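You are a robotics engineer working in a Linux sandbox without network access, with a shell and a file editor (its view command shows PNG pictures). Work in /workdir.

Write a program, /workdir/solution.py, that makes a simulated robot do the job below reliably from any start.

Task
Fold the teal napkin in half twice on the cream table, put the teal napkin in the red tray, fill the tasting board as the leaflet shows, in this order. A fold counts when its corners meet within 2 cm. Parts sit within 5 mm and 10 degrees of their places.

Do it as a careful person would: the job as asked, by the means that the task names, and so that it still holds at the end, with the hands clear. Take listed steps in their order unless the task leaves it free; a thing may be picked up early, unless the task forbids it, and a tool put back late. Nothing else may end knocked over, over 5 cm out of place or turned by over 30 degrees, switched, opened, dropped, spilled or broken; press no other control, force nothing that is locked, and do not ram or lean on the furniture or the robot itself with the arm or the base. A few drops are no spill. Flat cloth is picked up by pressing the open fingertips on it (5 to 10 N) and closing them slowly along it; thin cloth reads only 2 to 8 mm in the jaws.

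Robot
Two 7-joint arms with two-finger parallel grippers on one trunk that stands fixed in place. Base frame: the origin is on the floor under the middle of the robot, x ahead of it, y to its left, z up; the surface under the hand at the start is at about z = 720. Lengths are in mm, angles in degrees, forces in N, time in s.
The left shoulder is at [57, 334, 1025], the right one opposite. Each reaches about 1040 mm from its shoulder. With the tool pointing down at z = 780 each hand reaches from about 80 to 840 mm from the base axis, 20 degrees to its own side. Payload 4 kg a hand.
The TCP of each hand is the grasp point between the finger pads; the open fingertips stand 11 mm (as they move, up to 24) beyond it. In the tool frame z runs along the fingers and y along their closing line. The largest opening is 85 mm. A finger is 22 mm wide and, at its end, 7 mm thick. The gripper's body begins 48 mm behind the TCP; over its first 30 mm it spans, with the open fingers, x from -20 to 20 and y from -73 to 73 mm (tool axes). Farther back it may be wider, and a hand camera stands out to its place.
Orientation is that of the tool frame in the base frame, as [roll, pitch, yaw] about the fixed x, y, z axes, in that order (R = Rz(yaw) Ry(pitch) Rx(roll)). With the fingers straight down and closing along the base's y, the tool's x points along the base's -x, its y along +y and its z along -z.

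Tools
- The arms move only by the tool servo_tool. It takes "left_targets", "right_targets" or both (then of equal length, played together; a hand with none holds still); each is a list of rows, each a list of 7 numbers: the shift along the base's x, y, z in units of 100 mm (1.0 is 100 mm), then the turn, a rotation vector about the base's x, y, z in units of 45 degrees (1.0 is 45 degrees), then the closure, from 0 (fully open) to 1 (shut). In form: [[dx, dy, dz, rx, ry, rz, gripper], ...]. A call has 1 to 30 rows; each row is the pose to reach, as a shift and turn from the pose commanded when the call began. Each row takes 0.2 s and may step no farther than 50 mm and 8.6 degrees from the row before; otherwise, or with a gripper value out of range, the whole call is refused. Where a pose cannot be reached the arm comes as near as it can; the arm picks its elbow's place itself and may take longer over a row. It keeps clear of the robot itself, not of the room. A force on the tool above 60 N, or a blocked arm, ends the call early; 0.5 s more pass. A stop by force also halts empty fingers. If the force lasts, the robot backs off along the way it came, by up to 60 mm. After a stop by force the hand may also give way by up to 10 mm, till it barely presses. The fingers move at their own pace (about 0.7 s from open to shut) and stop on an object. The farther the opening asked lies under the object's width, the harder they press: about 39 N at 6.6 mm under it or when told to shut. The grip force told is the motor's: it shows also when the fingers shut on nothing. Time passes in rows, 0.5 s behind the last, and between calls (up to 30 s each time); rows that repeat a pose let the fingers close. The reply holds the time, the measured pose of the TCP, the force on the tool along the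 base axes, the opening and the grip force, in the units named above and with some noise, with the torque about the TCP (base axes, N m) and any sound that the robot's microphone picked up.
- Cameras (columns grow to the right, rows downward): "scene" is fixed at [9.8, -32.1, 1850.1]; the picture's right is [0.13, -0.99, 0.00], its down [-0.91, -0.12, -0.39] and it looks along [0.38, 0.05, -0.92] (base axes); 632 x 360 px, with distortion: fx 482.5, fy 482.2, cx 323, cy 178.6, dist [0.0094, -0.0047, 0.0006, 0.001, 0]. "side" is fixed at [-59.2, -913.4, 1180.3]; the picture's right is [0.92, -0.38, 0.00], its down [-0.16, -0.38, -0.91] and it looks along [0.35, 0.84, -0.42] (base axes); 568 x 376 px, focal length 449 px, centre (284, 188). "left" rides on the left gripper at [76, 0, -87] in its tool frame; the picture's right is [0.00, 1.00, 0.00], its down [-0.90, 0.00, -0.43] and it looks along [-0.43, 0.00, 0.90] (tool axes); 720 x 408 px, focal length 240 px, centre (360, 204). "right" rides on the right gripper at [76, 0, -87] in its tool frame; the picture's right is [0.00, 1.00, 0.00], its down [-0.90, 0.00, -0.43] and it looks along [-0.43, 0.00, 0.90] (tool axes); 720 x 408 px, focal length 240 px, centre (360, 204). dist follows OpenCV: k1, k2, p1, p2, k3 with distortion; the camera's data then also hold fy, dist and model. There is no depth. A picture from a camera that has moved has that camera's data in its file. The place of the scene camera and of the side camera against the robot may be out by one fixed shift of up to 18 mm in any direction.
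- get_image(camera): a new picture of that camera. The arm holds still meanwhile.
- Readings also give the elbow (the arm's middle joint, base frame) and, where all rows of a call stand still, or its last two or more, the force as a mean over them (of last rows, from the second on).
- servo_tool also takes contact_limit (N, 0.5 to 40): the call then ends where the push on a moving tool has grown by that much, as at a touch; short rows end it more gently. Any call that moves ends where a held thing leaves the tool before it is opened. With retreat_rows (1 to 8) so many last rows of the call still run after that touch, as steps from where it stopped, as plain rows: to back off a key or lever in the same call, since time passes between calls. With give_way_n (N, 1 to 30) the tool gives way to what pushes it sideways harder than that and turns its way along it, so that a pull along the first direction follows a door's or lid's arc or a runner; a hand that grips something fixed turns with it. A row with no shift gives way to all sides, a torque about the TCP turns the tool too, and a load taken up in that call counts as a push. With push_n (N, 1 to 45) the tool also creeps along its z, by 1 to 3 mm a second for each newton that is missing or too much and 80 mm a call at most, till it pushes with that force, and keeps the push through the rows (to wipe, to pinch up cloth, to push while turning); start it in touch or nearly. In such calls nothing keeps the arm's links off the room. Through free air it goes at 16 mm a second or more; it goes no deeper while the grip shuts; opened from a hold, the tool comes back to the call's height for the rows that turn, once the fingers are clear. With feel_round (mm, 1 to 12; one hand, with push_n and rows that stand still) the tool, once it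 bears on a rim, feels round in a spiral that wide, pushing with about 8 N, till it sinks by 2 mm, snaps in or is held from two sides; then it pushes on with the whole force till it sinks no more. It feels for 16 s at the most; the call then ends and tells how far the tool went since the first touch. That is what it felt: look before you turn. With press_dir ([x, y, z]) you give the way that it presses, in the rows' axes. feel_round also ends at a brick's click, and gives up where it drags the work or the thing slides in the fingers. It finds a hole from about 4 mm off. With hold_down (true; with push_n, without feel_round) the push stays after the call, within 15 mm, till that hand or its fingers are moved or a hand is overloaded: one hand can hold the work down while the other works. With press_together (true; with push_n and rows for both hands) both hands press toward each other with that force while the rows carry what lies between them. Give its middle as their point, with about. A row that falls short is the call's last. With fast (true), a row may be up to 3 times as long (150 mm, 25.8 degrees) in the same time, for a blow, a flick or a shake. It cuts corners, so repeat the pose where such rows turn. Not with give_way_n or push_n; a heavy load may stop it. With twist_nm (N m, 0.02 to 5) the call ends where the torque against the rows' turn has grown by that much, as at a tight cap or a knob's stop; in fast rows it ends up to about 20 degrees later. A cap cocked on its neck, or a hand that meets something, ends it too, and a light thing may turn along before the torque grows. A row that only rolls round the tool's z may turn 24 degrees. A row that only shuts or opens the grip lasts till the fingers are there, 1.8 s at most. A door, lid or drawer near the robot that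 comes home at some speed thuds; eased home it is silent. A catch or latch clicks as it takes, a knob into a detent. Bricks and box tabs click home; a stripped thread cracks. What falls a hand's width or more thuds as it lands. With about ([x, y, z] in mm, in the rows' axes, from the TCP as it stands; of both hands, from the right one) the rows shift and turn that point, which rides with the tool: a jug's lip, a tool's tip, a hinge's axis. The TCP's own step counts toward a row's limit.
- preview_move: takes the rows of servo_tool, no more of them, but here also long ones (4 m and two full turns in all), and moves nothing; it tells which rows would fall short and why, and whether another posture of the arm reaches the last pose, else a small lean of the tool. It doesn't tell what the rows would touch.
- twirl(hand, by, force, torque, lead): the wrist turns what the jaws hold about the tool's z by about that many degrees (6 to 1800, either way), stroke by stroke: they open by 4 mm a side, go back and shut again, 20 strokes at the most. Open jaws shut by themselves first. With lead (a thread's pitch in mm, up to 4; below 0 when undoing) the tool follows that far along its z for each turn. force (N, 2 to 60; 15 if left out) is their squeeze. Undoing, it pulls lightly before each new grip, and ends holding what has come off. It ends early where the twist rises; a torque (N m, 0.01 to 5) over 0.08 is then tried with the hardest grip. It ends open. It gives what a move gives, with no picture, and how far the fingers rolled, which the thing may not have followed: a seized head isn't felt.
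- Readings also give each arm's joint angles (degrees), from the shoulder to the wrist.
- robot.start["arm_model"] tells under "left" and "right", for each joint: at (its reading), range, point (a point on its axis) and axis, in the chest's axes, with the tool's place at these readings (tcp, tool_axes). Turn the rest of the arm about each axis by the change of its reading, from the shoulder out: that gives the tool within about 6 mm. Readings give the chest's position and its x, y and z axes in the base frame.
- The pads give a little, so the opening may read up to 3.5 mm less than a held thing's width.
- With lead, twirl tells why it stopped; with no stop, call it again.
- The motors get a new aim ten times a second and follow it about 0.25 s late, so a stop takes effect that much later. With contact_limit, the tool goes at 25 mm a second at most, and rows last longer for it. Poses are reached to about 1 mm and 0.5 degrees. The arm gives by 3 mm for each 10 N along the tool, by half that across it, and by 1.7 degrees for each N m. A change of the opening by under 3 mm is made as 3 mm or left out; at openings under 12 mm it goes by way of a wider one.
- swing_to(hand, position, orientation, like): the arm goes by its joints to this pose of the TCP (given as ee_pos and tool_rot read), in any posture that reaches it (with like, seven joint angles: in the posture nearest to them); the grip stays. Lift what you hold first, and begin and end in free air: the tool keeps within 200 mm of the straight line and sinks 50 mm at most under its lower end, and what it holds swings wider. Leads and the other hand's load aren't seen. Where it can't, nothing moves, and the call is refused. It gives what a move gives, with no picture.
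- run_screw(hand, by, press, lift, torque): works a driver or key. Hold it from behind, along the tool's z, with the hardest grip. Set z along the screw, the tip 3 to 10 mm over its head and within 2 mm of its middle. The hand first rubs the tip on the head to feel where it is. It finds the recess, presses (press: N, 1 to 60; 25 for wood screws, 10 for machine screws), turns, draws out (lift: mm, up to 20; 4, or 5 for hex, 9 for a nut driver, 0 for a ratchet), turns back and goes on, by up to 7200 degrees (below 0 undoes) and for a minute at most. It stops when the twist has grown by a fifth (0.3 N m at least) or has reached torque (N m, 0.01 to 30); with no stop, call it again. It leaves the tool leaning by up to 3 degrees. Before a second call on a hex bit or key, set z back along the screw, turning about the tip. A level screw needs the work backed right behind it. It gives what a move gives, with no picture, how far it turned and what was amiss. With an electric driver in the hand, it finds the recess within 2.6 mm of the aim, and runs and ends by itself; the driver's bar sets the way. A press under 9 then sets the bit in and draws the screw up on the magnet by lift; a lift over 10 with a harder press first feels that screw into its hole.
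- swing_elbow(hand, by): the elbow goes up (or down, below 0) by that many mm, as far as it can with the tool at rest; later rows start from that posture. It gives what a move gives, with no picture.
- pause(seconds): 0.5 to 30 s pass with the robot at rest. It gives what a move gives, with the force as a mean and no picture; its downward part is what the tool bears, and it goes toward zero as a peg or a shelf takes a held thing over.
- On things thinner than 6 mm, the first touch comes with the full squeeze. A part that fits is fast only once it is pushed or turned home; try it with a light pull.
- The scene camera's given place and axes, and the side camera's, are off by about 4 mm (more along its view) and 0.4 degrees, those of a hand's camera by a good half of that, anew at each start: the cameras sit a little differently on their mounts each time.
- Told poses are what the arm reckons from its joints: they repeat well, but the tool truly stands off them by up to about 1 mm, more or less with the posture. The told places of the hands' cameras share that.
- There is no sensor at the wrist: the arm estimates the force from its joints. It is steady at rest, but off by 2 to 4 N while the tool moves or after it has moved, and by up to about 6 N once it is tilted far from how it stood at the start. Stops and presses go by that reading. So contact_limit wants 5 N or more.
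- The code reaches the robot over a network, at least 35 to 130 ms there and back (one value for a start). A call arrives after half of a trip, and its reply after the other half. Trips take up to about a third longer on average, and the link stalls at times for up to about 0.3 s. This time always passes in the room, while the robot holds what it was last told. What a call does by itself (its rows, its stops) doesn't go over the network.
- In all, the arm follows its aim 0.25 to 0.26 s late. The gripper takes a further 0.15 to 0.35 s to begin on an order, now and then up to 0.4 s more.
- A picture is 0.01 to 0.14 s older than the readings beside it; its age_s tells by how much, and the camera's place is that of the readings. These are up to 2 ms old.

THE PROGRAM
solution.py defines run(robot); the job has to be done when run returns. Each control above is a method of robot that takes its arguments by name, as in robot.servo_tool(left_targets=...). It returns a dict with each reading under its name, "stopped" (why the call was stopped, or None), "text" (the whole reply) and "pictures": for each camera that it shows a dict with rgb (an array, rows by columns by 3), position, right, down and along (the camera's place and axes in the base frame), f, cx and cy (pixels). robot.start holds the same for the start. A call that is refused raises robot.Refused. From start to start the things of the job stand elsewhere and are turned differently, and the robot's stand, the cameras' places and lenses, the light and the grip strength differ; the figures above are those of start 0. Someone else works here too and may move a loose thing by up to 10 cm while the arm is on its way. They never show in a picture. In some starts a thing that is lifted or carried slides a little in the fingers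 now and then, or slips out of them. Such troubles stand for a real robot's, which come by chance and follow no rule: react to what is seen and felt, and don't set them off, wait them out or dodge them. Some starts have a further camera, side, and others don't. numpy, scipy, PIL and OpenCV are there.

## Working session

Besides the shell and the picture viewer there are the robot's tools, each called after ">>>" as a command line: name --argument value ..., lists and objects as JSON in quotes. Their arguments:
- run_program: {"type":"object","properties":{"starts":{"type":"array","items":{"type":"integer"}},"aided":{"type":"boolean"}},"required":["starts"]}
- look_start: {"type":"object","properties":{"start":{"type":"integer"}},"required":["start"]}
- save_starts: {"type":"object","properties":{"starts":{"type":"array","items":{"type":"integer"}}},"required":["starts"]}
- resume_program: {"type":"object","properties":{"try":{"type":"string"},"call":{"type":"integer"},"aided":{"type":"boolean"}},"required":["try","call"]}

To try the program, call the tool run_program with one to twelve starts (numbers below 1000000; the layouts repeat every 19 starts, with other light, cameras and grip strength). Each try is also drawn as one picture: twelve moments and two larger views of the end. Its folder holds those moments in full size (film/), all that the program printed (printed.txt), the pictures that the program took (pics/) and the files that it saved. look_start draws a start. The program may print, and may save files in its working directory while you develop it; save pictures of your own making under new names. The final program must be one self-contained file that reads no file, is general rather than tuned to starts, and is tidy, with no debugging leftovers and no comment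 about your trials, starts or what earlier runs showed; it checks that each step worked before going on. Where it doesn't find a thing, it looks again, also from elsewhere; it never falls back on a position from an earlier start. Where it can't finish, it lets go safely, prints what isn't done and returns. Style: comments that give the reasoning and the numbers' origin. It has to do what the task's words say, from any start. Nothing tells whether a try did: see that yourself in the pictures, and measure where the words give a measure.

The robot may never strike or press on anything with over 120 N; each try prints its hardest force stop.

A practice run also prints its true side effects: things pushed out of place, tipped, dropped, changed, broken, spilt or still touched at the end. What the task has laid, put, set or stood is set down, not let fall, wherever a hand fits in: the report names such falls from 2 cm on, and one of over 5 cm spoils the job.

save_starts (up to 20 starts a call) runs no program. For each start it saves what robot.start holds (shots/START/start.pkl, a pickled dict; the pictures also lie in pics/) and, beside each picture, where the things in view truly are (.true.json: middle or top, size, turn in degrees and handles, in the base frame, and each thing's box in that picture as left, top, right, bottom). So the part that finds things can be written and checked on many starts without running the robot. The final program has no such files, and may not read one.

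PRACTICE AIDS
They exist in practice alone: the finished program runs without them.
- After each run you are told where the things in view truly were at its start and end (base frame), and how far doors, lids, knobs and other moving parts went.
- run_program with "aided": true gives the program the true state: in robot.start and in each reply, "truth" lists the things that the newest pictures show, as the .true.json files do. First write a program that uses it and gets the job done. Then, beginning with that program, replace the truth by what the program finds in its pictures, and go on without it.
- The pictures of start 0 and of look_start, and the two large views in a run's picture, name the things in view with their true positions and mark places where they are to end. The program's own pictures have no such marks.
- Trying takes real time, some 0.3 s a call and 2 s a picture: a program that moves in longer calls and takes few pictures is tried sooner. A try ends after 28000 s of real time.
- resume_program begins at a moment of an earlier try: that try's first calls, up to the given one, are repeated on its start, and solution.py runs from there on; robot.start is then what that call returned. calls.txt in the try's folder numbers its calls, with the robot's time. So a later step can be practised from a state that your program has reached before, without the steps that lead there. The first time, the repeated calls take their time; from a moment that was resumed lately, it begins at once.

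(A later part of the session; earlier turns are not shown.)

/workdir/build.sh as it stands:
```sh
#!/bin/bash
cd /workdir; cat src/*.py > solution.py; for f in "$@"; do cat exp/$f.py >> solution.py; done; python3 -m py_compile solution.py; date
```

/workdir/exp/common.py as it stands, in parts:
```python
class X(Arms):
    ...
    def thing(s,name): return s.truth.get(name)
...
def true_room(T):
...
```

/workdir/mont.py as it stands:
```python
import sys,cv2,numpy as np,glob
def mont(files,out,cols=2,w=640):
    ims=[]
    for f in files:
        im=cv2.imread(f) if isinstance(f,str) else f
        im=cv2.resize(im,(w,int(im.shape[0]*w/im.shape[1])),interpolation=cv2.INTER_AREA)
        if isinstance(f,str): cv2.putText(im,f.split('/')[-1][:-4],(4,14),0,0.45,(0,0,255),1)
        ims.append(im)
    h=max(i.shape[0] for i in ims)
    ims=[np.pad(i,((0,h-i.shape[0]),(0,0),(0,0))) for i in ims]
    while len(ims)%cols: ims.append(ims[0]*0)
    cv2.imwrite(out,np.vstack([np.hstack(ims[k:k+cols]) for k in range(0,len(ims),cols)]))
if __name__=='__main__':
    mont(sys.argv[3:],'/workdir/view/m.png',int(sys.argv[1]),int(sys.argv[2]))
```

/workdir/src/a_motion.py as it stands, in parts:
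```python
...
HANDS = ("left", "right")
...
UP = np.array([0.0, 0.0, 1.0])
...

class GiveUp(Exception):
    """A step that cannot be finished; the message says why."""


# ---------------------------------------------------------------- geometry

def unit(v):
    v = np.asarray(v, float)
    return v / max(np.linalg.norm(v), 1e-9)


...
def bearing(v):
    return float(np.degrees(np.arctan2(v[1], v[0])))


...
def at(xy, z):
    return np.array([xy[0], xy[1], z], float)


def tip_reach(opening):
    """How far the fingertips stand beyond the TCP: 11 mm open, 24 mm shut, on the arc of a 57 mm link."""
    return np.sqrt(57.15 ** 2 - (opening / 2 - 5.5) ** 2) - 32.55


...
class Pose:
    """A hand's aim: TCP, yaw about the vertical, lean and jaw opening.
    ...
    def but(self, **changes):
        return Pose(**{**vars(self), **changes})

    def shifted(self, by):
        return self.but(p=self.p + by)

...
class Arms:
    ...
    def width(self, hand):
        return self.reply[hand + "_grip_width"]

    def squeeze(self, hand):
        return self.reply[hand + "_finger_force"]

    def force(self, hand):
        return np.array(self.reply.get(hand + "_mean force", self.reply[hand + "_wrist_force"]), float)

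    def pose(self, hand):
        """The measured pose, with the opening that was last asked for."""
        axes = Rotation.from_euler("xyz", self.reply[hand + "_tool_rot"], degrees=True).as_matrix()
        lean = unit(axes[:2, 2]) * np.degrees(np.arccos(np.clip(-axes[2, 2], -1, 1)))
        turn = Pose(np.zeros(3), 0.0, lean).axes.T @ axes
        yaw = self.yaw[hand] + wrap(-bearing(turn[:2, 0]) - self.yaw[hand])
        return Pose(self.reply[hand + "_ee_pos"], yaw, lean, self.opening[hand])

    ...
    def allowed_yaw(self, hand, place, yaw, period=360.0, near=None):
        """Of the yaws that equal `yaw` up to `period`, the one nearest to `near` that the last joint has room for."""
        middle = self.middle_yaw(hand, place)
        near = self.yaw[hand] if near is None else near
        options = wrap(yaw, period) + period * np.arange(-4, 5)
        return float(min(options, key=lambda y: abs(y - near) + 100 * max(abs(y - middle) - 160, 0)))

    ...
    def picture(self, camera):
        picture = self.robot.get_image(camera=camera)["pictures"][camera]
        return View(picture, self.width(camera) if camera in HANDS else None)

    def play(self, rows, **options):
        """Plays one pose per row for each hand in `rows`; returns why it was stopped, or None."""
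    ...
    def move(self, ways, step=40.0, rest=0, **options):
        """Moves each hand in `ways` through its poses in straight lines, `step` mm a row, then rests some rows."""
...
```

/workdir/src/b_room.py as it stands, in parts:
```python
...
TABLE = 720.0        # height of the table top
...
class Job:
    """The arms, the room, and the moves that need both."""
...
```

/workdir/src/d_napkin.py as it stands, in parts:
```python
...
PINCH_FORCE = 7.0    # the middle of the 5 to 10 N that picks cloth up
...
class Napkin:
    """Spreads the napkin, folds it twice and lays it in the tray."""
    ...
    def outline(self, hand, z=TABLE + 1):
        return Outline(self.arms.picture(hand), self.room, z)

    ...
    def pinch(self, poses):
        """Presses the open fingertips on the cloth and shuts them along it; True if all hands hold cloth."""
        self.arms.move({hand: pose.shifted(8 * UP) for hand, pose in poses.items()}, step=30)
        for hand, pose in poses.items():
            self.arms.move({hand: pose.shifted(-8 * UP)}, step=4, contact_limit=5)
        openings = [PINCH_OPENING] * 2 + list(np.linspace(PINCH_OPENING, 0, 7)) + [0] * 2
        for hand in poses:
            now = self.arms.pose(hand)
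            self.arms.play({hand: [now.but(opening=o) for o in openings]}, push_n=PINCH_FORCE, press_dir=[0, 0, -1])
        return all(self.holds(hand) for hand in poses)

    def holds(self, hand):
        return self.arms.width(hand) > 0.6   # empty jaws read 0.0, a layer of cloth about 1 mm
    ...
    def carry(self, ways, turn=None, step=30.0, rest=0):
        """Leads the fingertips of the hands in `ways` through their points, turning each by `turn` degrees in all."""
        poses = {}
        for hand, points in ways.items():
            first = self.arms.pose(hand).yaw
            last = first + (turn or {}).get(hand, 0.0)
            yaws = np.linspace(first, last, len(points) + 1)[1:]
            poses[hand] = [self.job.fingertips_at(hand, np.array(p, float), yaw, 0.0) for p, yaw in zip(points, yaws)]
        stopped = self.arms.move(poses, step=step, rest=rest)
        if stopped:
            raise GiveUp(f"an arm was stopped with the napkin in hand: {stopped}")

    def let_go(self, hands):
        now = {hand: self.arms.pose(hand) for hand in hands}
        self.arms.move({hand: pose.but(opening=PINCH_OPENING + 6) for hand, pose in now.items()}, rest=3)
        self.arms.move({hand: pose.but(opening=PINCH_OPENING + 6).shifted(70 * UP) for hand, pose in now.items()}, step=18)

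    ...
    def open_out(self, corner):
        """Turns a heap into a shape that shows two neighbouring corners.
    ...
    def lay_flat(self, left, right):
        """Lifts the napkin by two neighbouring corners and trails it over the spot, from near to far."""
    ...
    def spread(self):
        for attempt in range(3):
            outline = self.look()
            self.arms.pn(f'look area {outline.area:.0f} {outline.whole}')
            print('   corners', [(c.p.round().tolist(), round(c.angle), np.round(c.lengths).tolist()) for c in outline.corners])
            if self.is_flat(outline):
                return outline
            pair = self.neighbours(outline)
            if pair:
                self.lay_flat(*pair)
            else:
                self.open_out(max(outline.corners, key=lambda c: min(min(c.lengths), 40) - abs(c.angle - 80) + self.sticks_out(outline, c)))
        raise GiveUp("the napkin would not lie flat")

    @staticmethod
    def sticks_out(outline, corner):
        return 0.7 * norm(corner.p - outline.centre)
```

View /workdir/view/m.png

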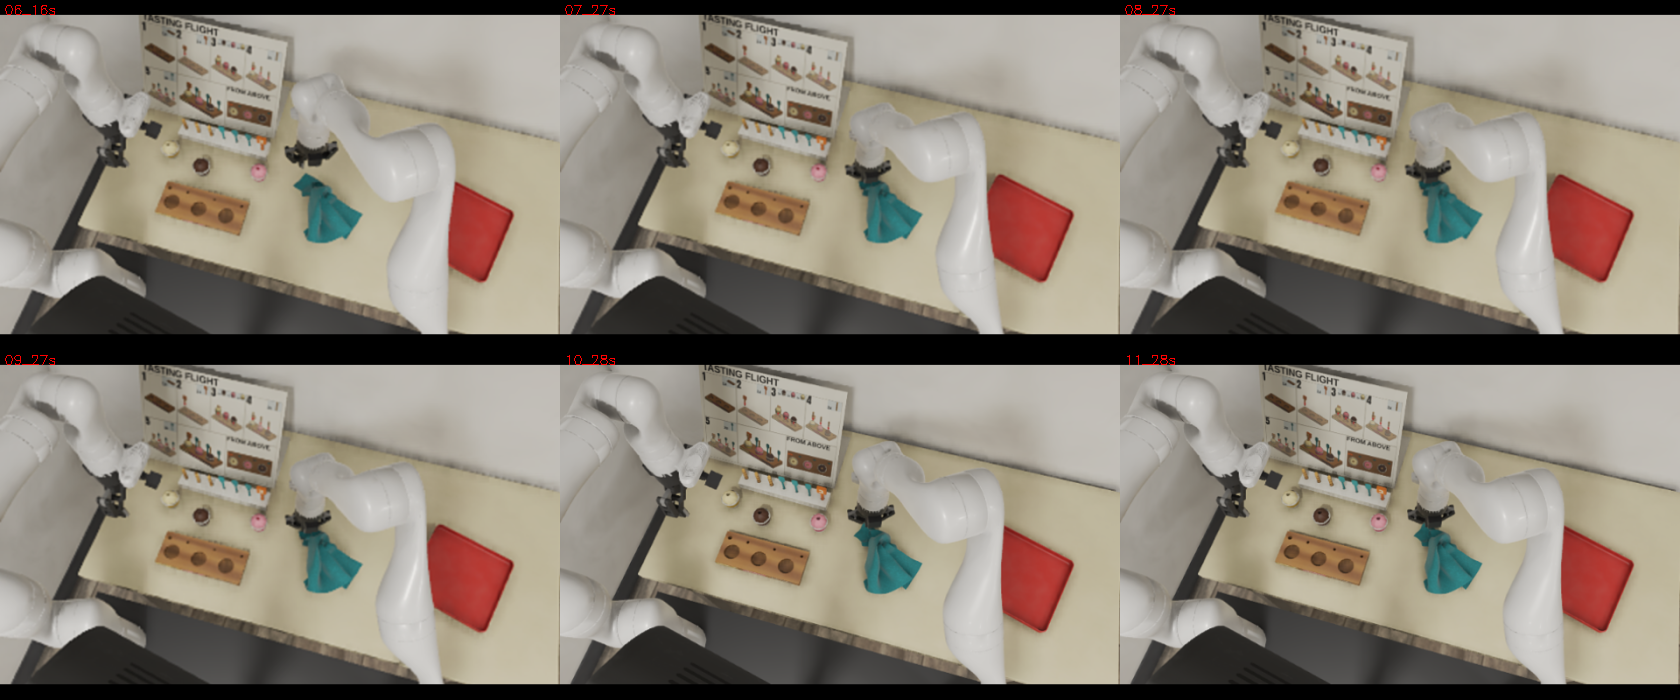

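```bash
cd /workdir; python3 - <<'E'
s=open('src/d_napkin.py').read()
s=s.replace('''            raise GiveUp(f"an arm was stopped with the napkin in hand: {stopped}")''','''            raise Setback(f"an arm was stopped with the napkin in hand: {stopped}")''')
s=s.replace('''            if pair:
                self.lay_flat(*pair)
            else:
                self.open_out(max(outline.corners, key=lambda c: min(min(c.lengths), 40) - abs(c.angle - 80) + self.sticks_out(outline, c)))
''','''            try:
                if pair:
                    self.lay_flat(*pair)
                else:
                    self.open_out(max(outline.corners, key=lambda c: min(min(c.lengths), 40) - abs(c.angle - 80) + self.sticks_out(outline, c)))
            except Setback as why:
                print(why)
                self.let_go(HANDS)
''').replace("attempt in range(3)","attempt in range(5)")
s=s.replace('''            now = self.arms.pose(hand)
            self.arms.play({hand: [now.but(opening=o) for o in openings]}, push_n=PINCH_FORCE, press_dir=[0, 0, -1])
''','''            now = self.arms.pose(hand)
            t0, f0 = self.arms.reply['clock'], self.arms.force(hand)[2]
            self.arms.play({hand: [now.but(opening=o) for o in openings]}, push_n=PINCH_FORCE, press_dir=[0, 0, -1])
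            print('  pinch', hand, now.p, f0, '->', self.arms.pose(hand).p[2], self.arms.force(hand)[2], 'w', self.arms.width(hand), self.arms.squeeze(hand), 'dt', round(self.arms.reply['clock'] - t0, 1), round(now.yaw), now.lean.round())
''')
open('src/d_napkin.py','w').write(s)
s=open('src/a_motion.py').read()
s=s.replace('''class GiveUp(Exception):
    """A step that cannot be finished; the message says why."""
''','''class GiveUp(Exception):
    """A step that cannot be finished; the message says why."""


class Setback(GiveUp):
    """A step that went wrong, but may work when it is tried afresh."""
''')
open('src/a_motion.py','w').write(s)
E
./build.sh common e4
```

```text
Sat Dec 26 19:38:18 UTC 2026
```

>>> run_program --starts '[14]' --aided true

```text
start 14: the program crashed; ended at 214 s after 82 calls; force stops 0; side effects: none; picture: runs/007_start14/film.png
truly, at the start (base frame, mm): teal napkin middle [423.0, -102.0, 739.0], its own corners [[463.0, -1.0, 722.0], [467.0, -107.0, 721.0], [434.0, -214.0, 721.0], [340.0, -65.0, 721.0]], 23% lying open; cream table top [505.0, -100.0, 720.0], turned -90.0 degrees; red tray top [465.0, -477.0, 724.0], turned -106.0 degrees; vanilla taster middle [472.0, 372.0, 750.0], turned -89.0 degrees; wafer roll middle [551.0, 352.0, 762.0], turned -92.0 degrees; gelato spoon middle [547.0, 232.0, 771.0], turned -92.0 degrees; strawberry taster middle [467.0, 100.0, 750.0], turned -32.0 degrees; wafer roll middle [550.0, 312.0, 762.0], turned -92.0 degrees; gelato spoon middle [546.0, 192.0, 771.0], turned -92.0 degrees; chocolate taster middle [441.0, 265.0, 750.0], turned 2.0 degrees; wafer roll middle [549.0, 272.0, 762.0], turned -92.0 degrees; gelato spoon middle [545.0, 152.0, 771.0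], turned -92.0 degrees; table number middle [544.0, 112.0, 771.0], turned -92.0 degrees; garnish rack middle [547.0, 232.0, 734.0], turned -92.0 degrees; tasting leaflet middle [694.0, 302.0, 853.0], turned -90.0 degrees; tasting board middle [330.0, 225.0, 730.0], turned -90.0 degrees
truly, at the end (base frame, mm): teal napkin middle [516.0, -216.0, 726.0], its own corners [[561.0, -23.0, 721.0], [367.0, -245.0, 721.0], [616.0, -374.0, 721.0], [443.0, -194.0, 728.0]], 47% lying open; cream table top [505.0, -100.0, 720.0], turned -90.0 degrees; red tray top [465.0, -477.0, 724.0], turned -106.0 degrees; vanilla taster middle [472.0, 372.0, 750.0], turned -89.0 degrees; wafer roll middle [551.0, 352.0, 762.0], turned -92.0 degrees; gelato spoon middle [547.0, 232.0, 771.0], turned -92.0 degrees; strawberry taster middle [467.0, 100.0, 750.0], turned -32.0 degrees; wafer roll middle [550.0, 312.0, 762.0], turned -92.0 degrees; gelato spoon middle [546.0, 192.0, 771.0], turned -92.0 degrees; chocolate taster middle [441.0, 265.0, 750.0], turned 2.0 degrees; wafer roll middle [549.0, 272.0, 762.0], turned -92.0 degrees; gelato spoon middle [545.0, 152.0, 771.0], turned -92.0 degrees; table number middle [544.0, 112.0, 771.0], turned -92.0 degrees; red tray middle [465.0, -477.0, 730.0], turned -106.0 degrees; garnish rack middle [547.0, 232.0, 734.0], turned -92.0 degrees; tasting board middle [330.0, 225.0, 730.0], turned -90.0 degrees
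818145   -7.15847507] [38.34487813579841, 93.27867305661294] 83.1667678228523 length 383.9014305736349
  pinch left [465.4 -79.4 746.8] 1.1 -> 747.8 6.94 w 7.1 6.7 dt 8.3 214 [ 0. -0.]
span 323.1512031919098 7.1
STOP servo_tool stopped in row 4 (left hand): the held thing left the tool; the commanded pose is now the measured one
an arm was stopped with the napkin in hand: stopped in row 4 (left hand): the held thing left the tool; the commanded pose is now the measured one
91.2 look area 37601 True NAP ([[431, -401, 725], [348, -193, 721], [423, -13, 721], [437, -197, 721]], 0.4, 753.0)
   corners [([450.0, -430.0], 65, [45.0, 28.0]), ([511.0, -104.0], 114, [74.0, 223.0]), ([421.0, -14.0], 81, [28.0, 103.0]), ([348.0, -193.0], 97, [158.0, 67.0])]
  pinch right [420.3 -33.3 744.9] 0.2 -> 745.5 6.97 w 2.1 20.1 dt 3.0 -92 [-0. -0.]
tail [454.48871885 -63.55137157] [56.80857363364063, 82.79989910598759] 69.56656428149567 length 330.0788671713906
  pinch left [ 474.4 -129.6  745.5] 1.6 -> 746.0 6.62 w 2.1 21.2 dt 3.9 207 [-0.  0.]
span 277.0566350494597 2.1
147.2 look area 44916 True NAP ([[551, -12, 722], [370, -255, 721], [626, -372, 721], [444, -197, 726]], 0.48, 752.0)
   corners [([609.0, -402.0], 89, [26.0, 44.0]), ([622.0, -369.0], 70, [26.0, 25.0]), ([584.0, -74.0], 85, [55.0, 17.0]), ([554.0, -9.0], 65, [35.0, 54.0]), ([370.0, -254.0], 97, [267.0, 243.0])]
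  pinch left [556.1 -29.5 745.7] 0.9 -> 746.0 6.77 w 2.1 21.1 dt 3.9 88 [-0.  0.]
  pinch right [ 388.7 -249.3  744.7] 1.54 -> 745.2 6.72 w 0.0 17.4 dt 4.6 -171 [0. 0.]
182.7 look area 43448 True NAP ([[560, -27, 721], [368, -252, 721], [618, -372, 721], [443, -196, 728]], 0.47, 751.0)
   corners [([368.0, -251.0], 93, [217.0, 256.0]), ([601.0, -401.0], 93, [26.0, 37.0]), ([614.0, -369.0], 69, [27.0, 26.0]), ([583.0, -63.0], 90, [51.0, 27.0]), ([549.0, -20.0], 83, [208.0, 47.0])]
  pinch left [551.4 -38.5 745.9] 0.6 -> 745.9 6.77 w 4.4 2.1 dt 8.7 86 [ 0. -0.]
  pinch right [ 387.1 -245.5  744.9] 0.46 -> 745.0 6.99 w 0.0 16.1 dt 3.6 -169 [ 0. -0.]
Traceback (most recent call last):
  File "solution.py", line 776, in run
    n.spread()
    ~~~~~~~~^^
  File "solution.py", line 732, in spread
    raise GiveUp("the napkin would not lie flat")
<run_path>.GiveUp: the napkin would not lie flat
```

```bash
cd /workdir; cat runs/007_start14/printed.txt | cut -c1-330; python3 mont.py 3 560 $(ls runs/007_start14/pics/*.png | grep -v /000_ | tail -n 15)
```

```text
gap 46.543182458321894 [ 456. -140.] 0.0
10.3 look area 19489 True NAP ([[463, -1, 722], [467, -107, 721], [434, -214, 721], [340, -65, 721]], 0.23, 788.0)
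   corners [([355.0, -185.0], 150, [28.0, 93.0]), ([432.0, -212.0], 81, [66.0, 81.0]), ([451.0, -138.0], 110, [26.0, 16.0]), ([477.0, -111.0], 145, [83.0, 26.0]), ([510.0, -31.0], 98, [52.0, 91.0]), ([462.0, -5.0], 82, [28.0, 53.0]), ([441.0, -40.0], 154, [20.0, 42.0]), ([338.0, -70.0], 120, [28.0, 27.0]), ([310.0, -88.0], 103, 
  pinch right [491.2 -36.4 745.2] 0.1 -> 745.8 7.09 w 4.8 2.6 dt 7.8 -158 [-0.  0.]
STOP servo_tool stopped in row 3 (right hand): the held thing left the tool; the commanded pose is now the measured one
an arm was stopped with the napkin in hand: stopped in row 3 (right hand): the held thing left the tool; the commanded pose is now the measured one
36.9 look area 20037 True NAP ([[466, -3, 721], [468, -107, 721], [435, -213, 721], [340, -65, 724]], 0.23, 782.0)
   corners [([350.0, -182.0], 139, [82.0, 83.0]), ([432.0, -212.0], 82, [74.0, 83.0]), ([479.0, -107.0], 135, [83.0, 19.0]), ([513.0, -29.0], 85, [46.0, 91.0]), ([468.0, -10.0], 105, [43.0, 46.0]), ([443.0, -37.0], 141, [19.0, 35.0]), ([332.0, -68.0], 117, [28.0, 25.0]), ([312.0, -86.0], 114, [47.0, 28.0])]
  pinch right [493.6 -34.3 745. ] 1.3 -> 746.1 6.92 w 1.7 21.4 dt 4.1 -160 [-0.  0.]
tail [431.0818145   -7.15847507] [38.34487813579841, 93.27867305661294] 83.1667678228523 length 383.9014305736349
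  pinch left [465.4 -79.4 746.8] 1.1 -> 747.8 6.94 w 7.1 6.7 dt 8.3 214 [ 0. -0.]
span 323.1512031919098 7.1
STOP servo_tool stopped in row 4 (left hand): the held thing left the tool; the commanded pose is now the measured one
an arm was stopped with the napkin in hand: stopped in row 4 (left hand): the held thing left the tool; the commanded pose is now the measured one
91.2 look area 37601 True NAP ([[431, -401, 725], [348, -193, 721], [423, -13, 721], [437, -197, 721]], 0.4, 753.0)
   corners [([450.0, -430.0], 65, [45.0, 28.0]), ([511.0, -104.0], 114, [74.0, 223.0]), ([421.0, -14.0], 81, [28.0, 103.0]), ([348.0, -193.0], 97, [158.0, 67.0])]
  pinch right [420.3 -33.3 744.9] 0.2 -> 745.5 6.97 w 2.1 20.1 dt 3.0 -92 [-0. -0.]
tail [454.48871885 -63.55137157] [56.80857363364063, 82.79989910598759] 69.56656428149567 length 330.0788671713906
  pinch left [ 474.4 -129.6  745.5] 1.6 -> 746.0 6.62 w 2.1 21.2 dt 3.9 207 [-0.  0.]
span 277.0566350494597 2.1
147.2 look area 44916 True NAP ([[551, -12, 722], [370, -255, 721], [626, -372, 721], [444, -197, 726]], 0.48, 752.0)
   corners [([609.0, -402.0], 89, [26.0, 44.0]), ([622.0, -369.0], 70, [26.0, 25.0]), ([584.0, -74.0], 85, [55.0, 17.0]), ([554.0, -9.0], 65, [35.0, 54.0]), ([370.0, -254.0], 97, [267.0, 243.0])]
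  pinch left [556.1 -29.5 745.7] 0.9 -> 746.0 6.77 w 2.1 21.1 dt 3.9 88 [-0.  0.]
  pinch right [ 388.7 -249.3  744.7] 1.54 -> 745.2 6.72 w 0.0 17.4 dt 4.6 -171 [0. 0.]
182.7 look area 43448 True NAP ([[560, -27, 721], [368, -252, 721], [618, -372, 721], [443, -196, 728]], 0.47, 751.0)
   corners [([368.0, -251.0], 93, [217.0, 256.0]), ([601.0, -401.0], 93, [26.0, 37.0]), ([614.0, -369.0], 69, [27.0, 26.0]), ([583.0, -63.0], 90, [51.0, 27.0]), ([549.0, -20.0], 83, [208.0, 47.0])]
  pinch left [551.4 -38.5 745.9] 0.6 -> 745.9 6.77 w 4.4 2.1 dt 8.7 86 [ 0. -0.]
  pinch right [ 387.1 -245.5  744.9] 0.46 -> 745.0 6.99 w 0.0 16.1 dt 3.6 -169 [ 0. -0.]
Traceback (most recent call last):
  File "solution.py", line 776, in run
    n.spread()
    ~~~~~~~~^^
  File "solution.py", line 732, in spread
    raise GiveUp("the napkin would not lie flat")
<run_path>.GiveUp: the napkin would not lie flat
```

View /workdir/view/m.png

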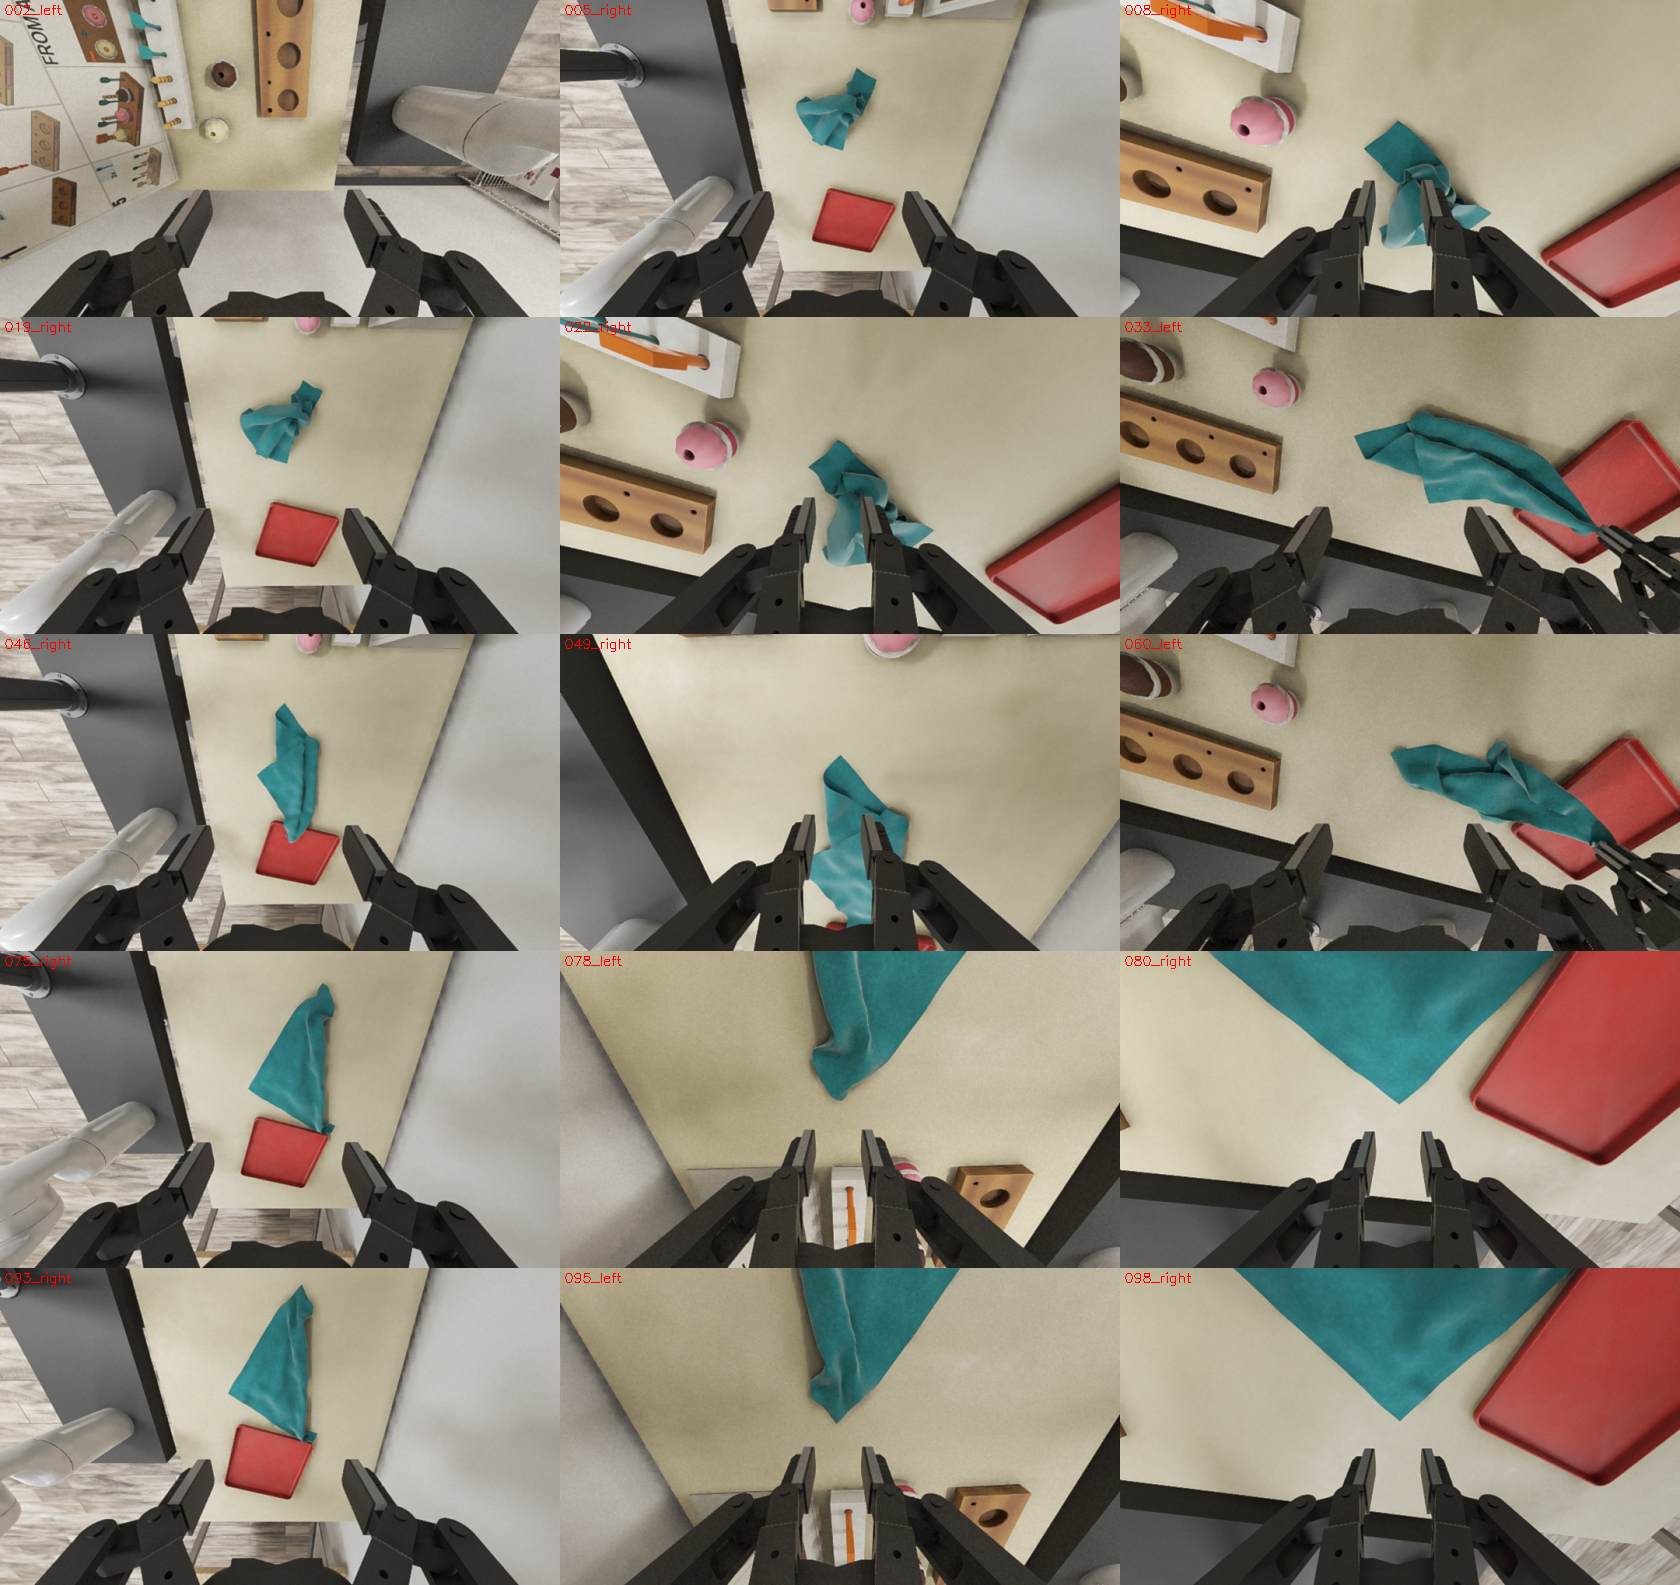

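```bash
cd /workdir; grep -n "147\.\|14[0-9]\.[0-9] s" runs/007_start14/calls.txt; cat > exp/e5.py <<'E'
import time
def run(robot):
    a=X(robot); a.picture('scene'); room=true_room(a.truth); job=Job(a,room); n=Napkin(job); h='right'
    def test(tag,along,across,ridge,opening,prof,force=7):
        t0=time.time()
        oc=np.array(a.thing('teal napkin')['own_corners'])[:,:2]; k=oc[1]
        u,v=unit(oc[0]-k),unit(oc[2]-k)
        if np.cross(u,v)<0: u,v=v,u
        xy=k+u*along+v*across
        yaw=a.allowed_yaw(h,xy,bearing(u)+ridge,180,-150)
        p=Pose(at(xy,TABLE+tip_reach(opening)),yaw,opening=opening)
        a.move({h:[p.shifted(50*UP),p.shifted(6*UP)]},step=45)
        a.move({h:p.shifted(-8*UP)},step=4,contact_limit=5)
        now=a.pose(h); c0=a.reply['clock']
        a.play({h:[now.but(opening=o) for o in prof]},push_n=force)
        w,s=a.width(h),a.squeeze(h); z=a.pose(h).p[2]; c1=a.reply['clock']
        a.move({h:a.pose(h).shifted(35*UP)},step=12); a.picture(h)
        up=a.thing('teal napkin')['own_corners'][1]; w2=a.width(h)
        a.move({h:now.but(opening=0).shifted(4*UP)},step=15); n.let_go([h])
        k2=np.array(a.thing('teal napkin')['own_corners'][1])
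        print(tag,'w',w,w2,'sq',s,'z',now.p[2],z,'dt',round(c1-c0,1),'lifted',up[2]-720,'corner shift',k2-at(k,721),'real',round(time.time()-t0),flush=True)
    test('diag28 o32',20,20,45,32,[32,24,16,8,0,0])
    test('diag28 o32 fast',20,20,45,32,[32,0,0])
    test('edge in14, 30 along',30,14,90,32,[32,24,16,8,0,0])
    test('edge in14, 18 along (finger near edge)',18,14,90,32,[32,24,16,8,0,0])
    test('one finger off',10,14,90,40,[40,30,20,10,0,0])
    test('along diag',16,16,135,40,[40,30,20,10,0,0])
    test('diag20 o20',14,14,45,20,[20,12,0,0])
E
./build.sh common e5
```

```text
55:55 144.1 s servo_tool
56:56 147.2 s servo_tool
57:57 147.3 s get_image
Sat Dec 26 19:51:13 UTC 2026
```

>>> resume_program --try "007_start14" --call 57 --aided true

```text
start 14: the program ran to its end; ended at 257 s after 57 calls; force stops 0; side effects: none; picture: runs/008_start14/film.png
truly, at the start (base frame, mm): teal napkin middle [423.0, -102.0, 739.0], its own corners [[463.0, -1.0, 722.0], [467.0, -107.0, 721.0], [434.0, -214.0, 721.0], [340.0, -65.0, 721.0]], 23% lying open; cream table top [505.0, -100.0, 720.0], turned -90.0 degrees; red tray top [465.0, -477.0, 724.0], turned -106.0 degrees; vanilla taster middle [472.0, 372.0, 750.0], turned -89.0 degrees; wafer roll middle [551.0, 352.0, 762.0], turned -92.0 degrees; gelato spoon middle [547.0, 232.0, 771.0], turned -92.0 degrees; strawberry taster middle [467.0, 100.0, 750.0], turned -32.0 degrees; wafer roll middle [550.0, 312.0, 762.0], turned -92.0 degrees; gelato spoon middle [546.0, 192.0, 771.0], turned -92.0 degrees; chocolate taster middle [441.0, 265.0, 750.0], turned 2.0 degrees; wafer roll middle [549.0, 272.0, 762.0], turned -92.0 degrees; gelato spoon middle [545.0, 152.0, 771.0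], turned -92.0 degrees; table number middle [544.0, 112.0, 771.0], turned -92.0 degrees; garnish rack middle [547.0, 232.0, 734.0], turned -92.0 degrees; tasting leaflet middle [694.0, 302.0, 853.0], turned -90.0 degrees; tasting board middle [330.0, 225.0, 730.0], turned -90.0 degrees
truly, at the end (base frame, mm): teal napkin middle [472.0, -220.0, 725.0], its own corners [[457.0, -9.0, 725.0], [322.0, -262.0, 721.0], [582.0, -375.0, 721.0], [410.0, -196.0, 722.0]], 56% lying open; cream table top [505.0, -100.0, 720.0], turned -90.0 degrees; red tray top [465.0, -477.0, 724.0], turned -106.0 degrees; vanilla taster middle [472.0, 372.0, 750.0], turned -89.0 degrees; wafer roll middle [551.0, 352.0, 762.0], turned -92.0 degrees; gelato spoon middle [547.0, 232.0, 771.0], turned -92.0 degrees; strawberry taster middle [467.0, 100.0, 750.0], turned -32.0 degrees; wafer roll middle [550.0, 312.0, 762.0], turned -92.0 degrees; gelato spoon middle [546.0, 192.0, 771.0], turned -92.0 degrees; chocolate taster middle [441.0, 265.0, 750.0], turned 2.0 degrees; wafer roll middle [549.0, 272.0, 762.0], turned -92.0 degrees; gelato spoon middle [545.0, 152.0, 771.0], turned -92.0 degrees; table number middle [544.0, 112.0, 771.0], turned -92.0 degrees; red tray middle [465.0, -477.0, 730.0], turned -106.0 degrees; tasting board middle [330.0, 225.0, 730.0], turned -90.0 degrees; garnish rack middle [547.0, 232.0, 734.0], turned -92.0 degrees
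diag28 o32 w 0.0 0.0 sq 10.4 z 744.9 745.2 dt 7.5 lifted 2.0 corner shift [-5. -7.  1.] real 46
diag28 o32 fast w 0.8 0.4 sq 1.2 z 744.9 745.4 dt 5.9 lifted 2.0 corner shift [-5.  3.  1.] real 33
edge in14, 30 along w 2.1 2.1 sq 17.9 z 744.9 745.4 dt 7.7 lifted 19.0 corner shift [-6. -2.  0.] real 44
edge in14, 18 along (finger near edge) w 2.1 2.1 sq 12.1 z 744.8 745.2 dt 2.7 lifted 18.0 corner shift [-11.   5.   0.] real 32
one finger off w 2.3 2.1 sq 2.9 z 743.4 745.2 dt 7.3 lifted 21.0 corner shift [-13.   4.   0.] real 47
along diag w 2.3 2.3 sq 5.6 z 743.7 745.5 dt 7.9 lifted 26.0 corner shift [10. -1.  0.] real 46
diag20 o20 w 1.7 0.0 sq 0.7 z 745.6 745.2 dt 6.5 lifted 1.0 corner shift [-18.  -9.   0.] real 31
```

```bash
cd /workdir; d=$(ls -d runs/* | tail -1); echo $d; cat $d/printed.txt | cut -c1-330; python3 mont.py 4 420 $(ls $d/pics/*right.png | tail -n 7)
```

```text
runs/008_start14
diag28 o32 w 0.0 0.0 sq 10.4 z 744.9 745.2 dt 7.5 lifted 2.0 corner shift [-5. -7.  1.] real 46
diag28 o32 fast w 0.8 0.4 sq 1.2 z 744.9 745.4 dt 5.9 lifted 2.0 corner shift [-5.  3.  1.] real 33
edge in14, 30 along w 2.1 2.1 sq 17.9 z 744.9 745.4 dt 7.7 lifted 19.0 corner shift [-6. -2.  0.] real 44
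edge in14, 18 along (finger near edge) w 2.1 2.1 sq 12.1 z 744.8 745.2 dt 2.7 lifted 18.0 corner shift [-11.   5.   0.] real 32
one finger off w 2.3 2.1 sq 2.9 z 743.4 745.2 dt 7.3 lifted 21.0 corner shift [-13.   4.   0.] real 47
along diag w 2.3 2.3 sq 5.6 z 743.7 745.5 dt 7.9 lifted 26.0 corner shift [10. -1.  0.] real 46
diag20 o20 w 1.7 0.0 sq 0.7 z 745.6 745.2 dt 6.5 lifted 1.0 corner shift [-18.  -9.   0.] real 31
```

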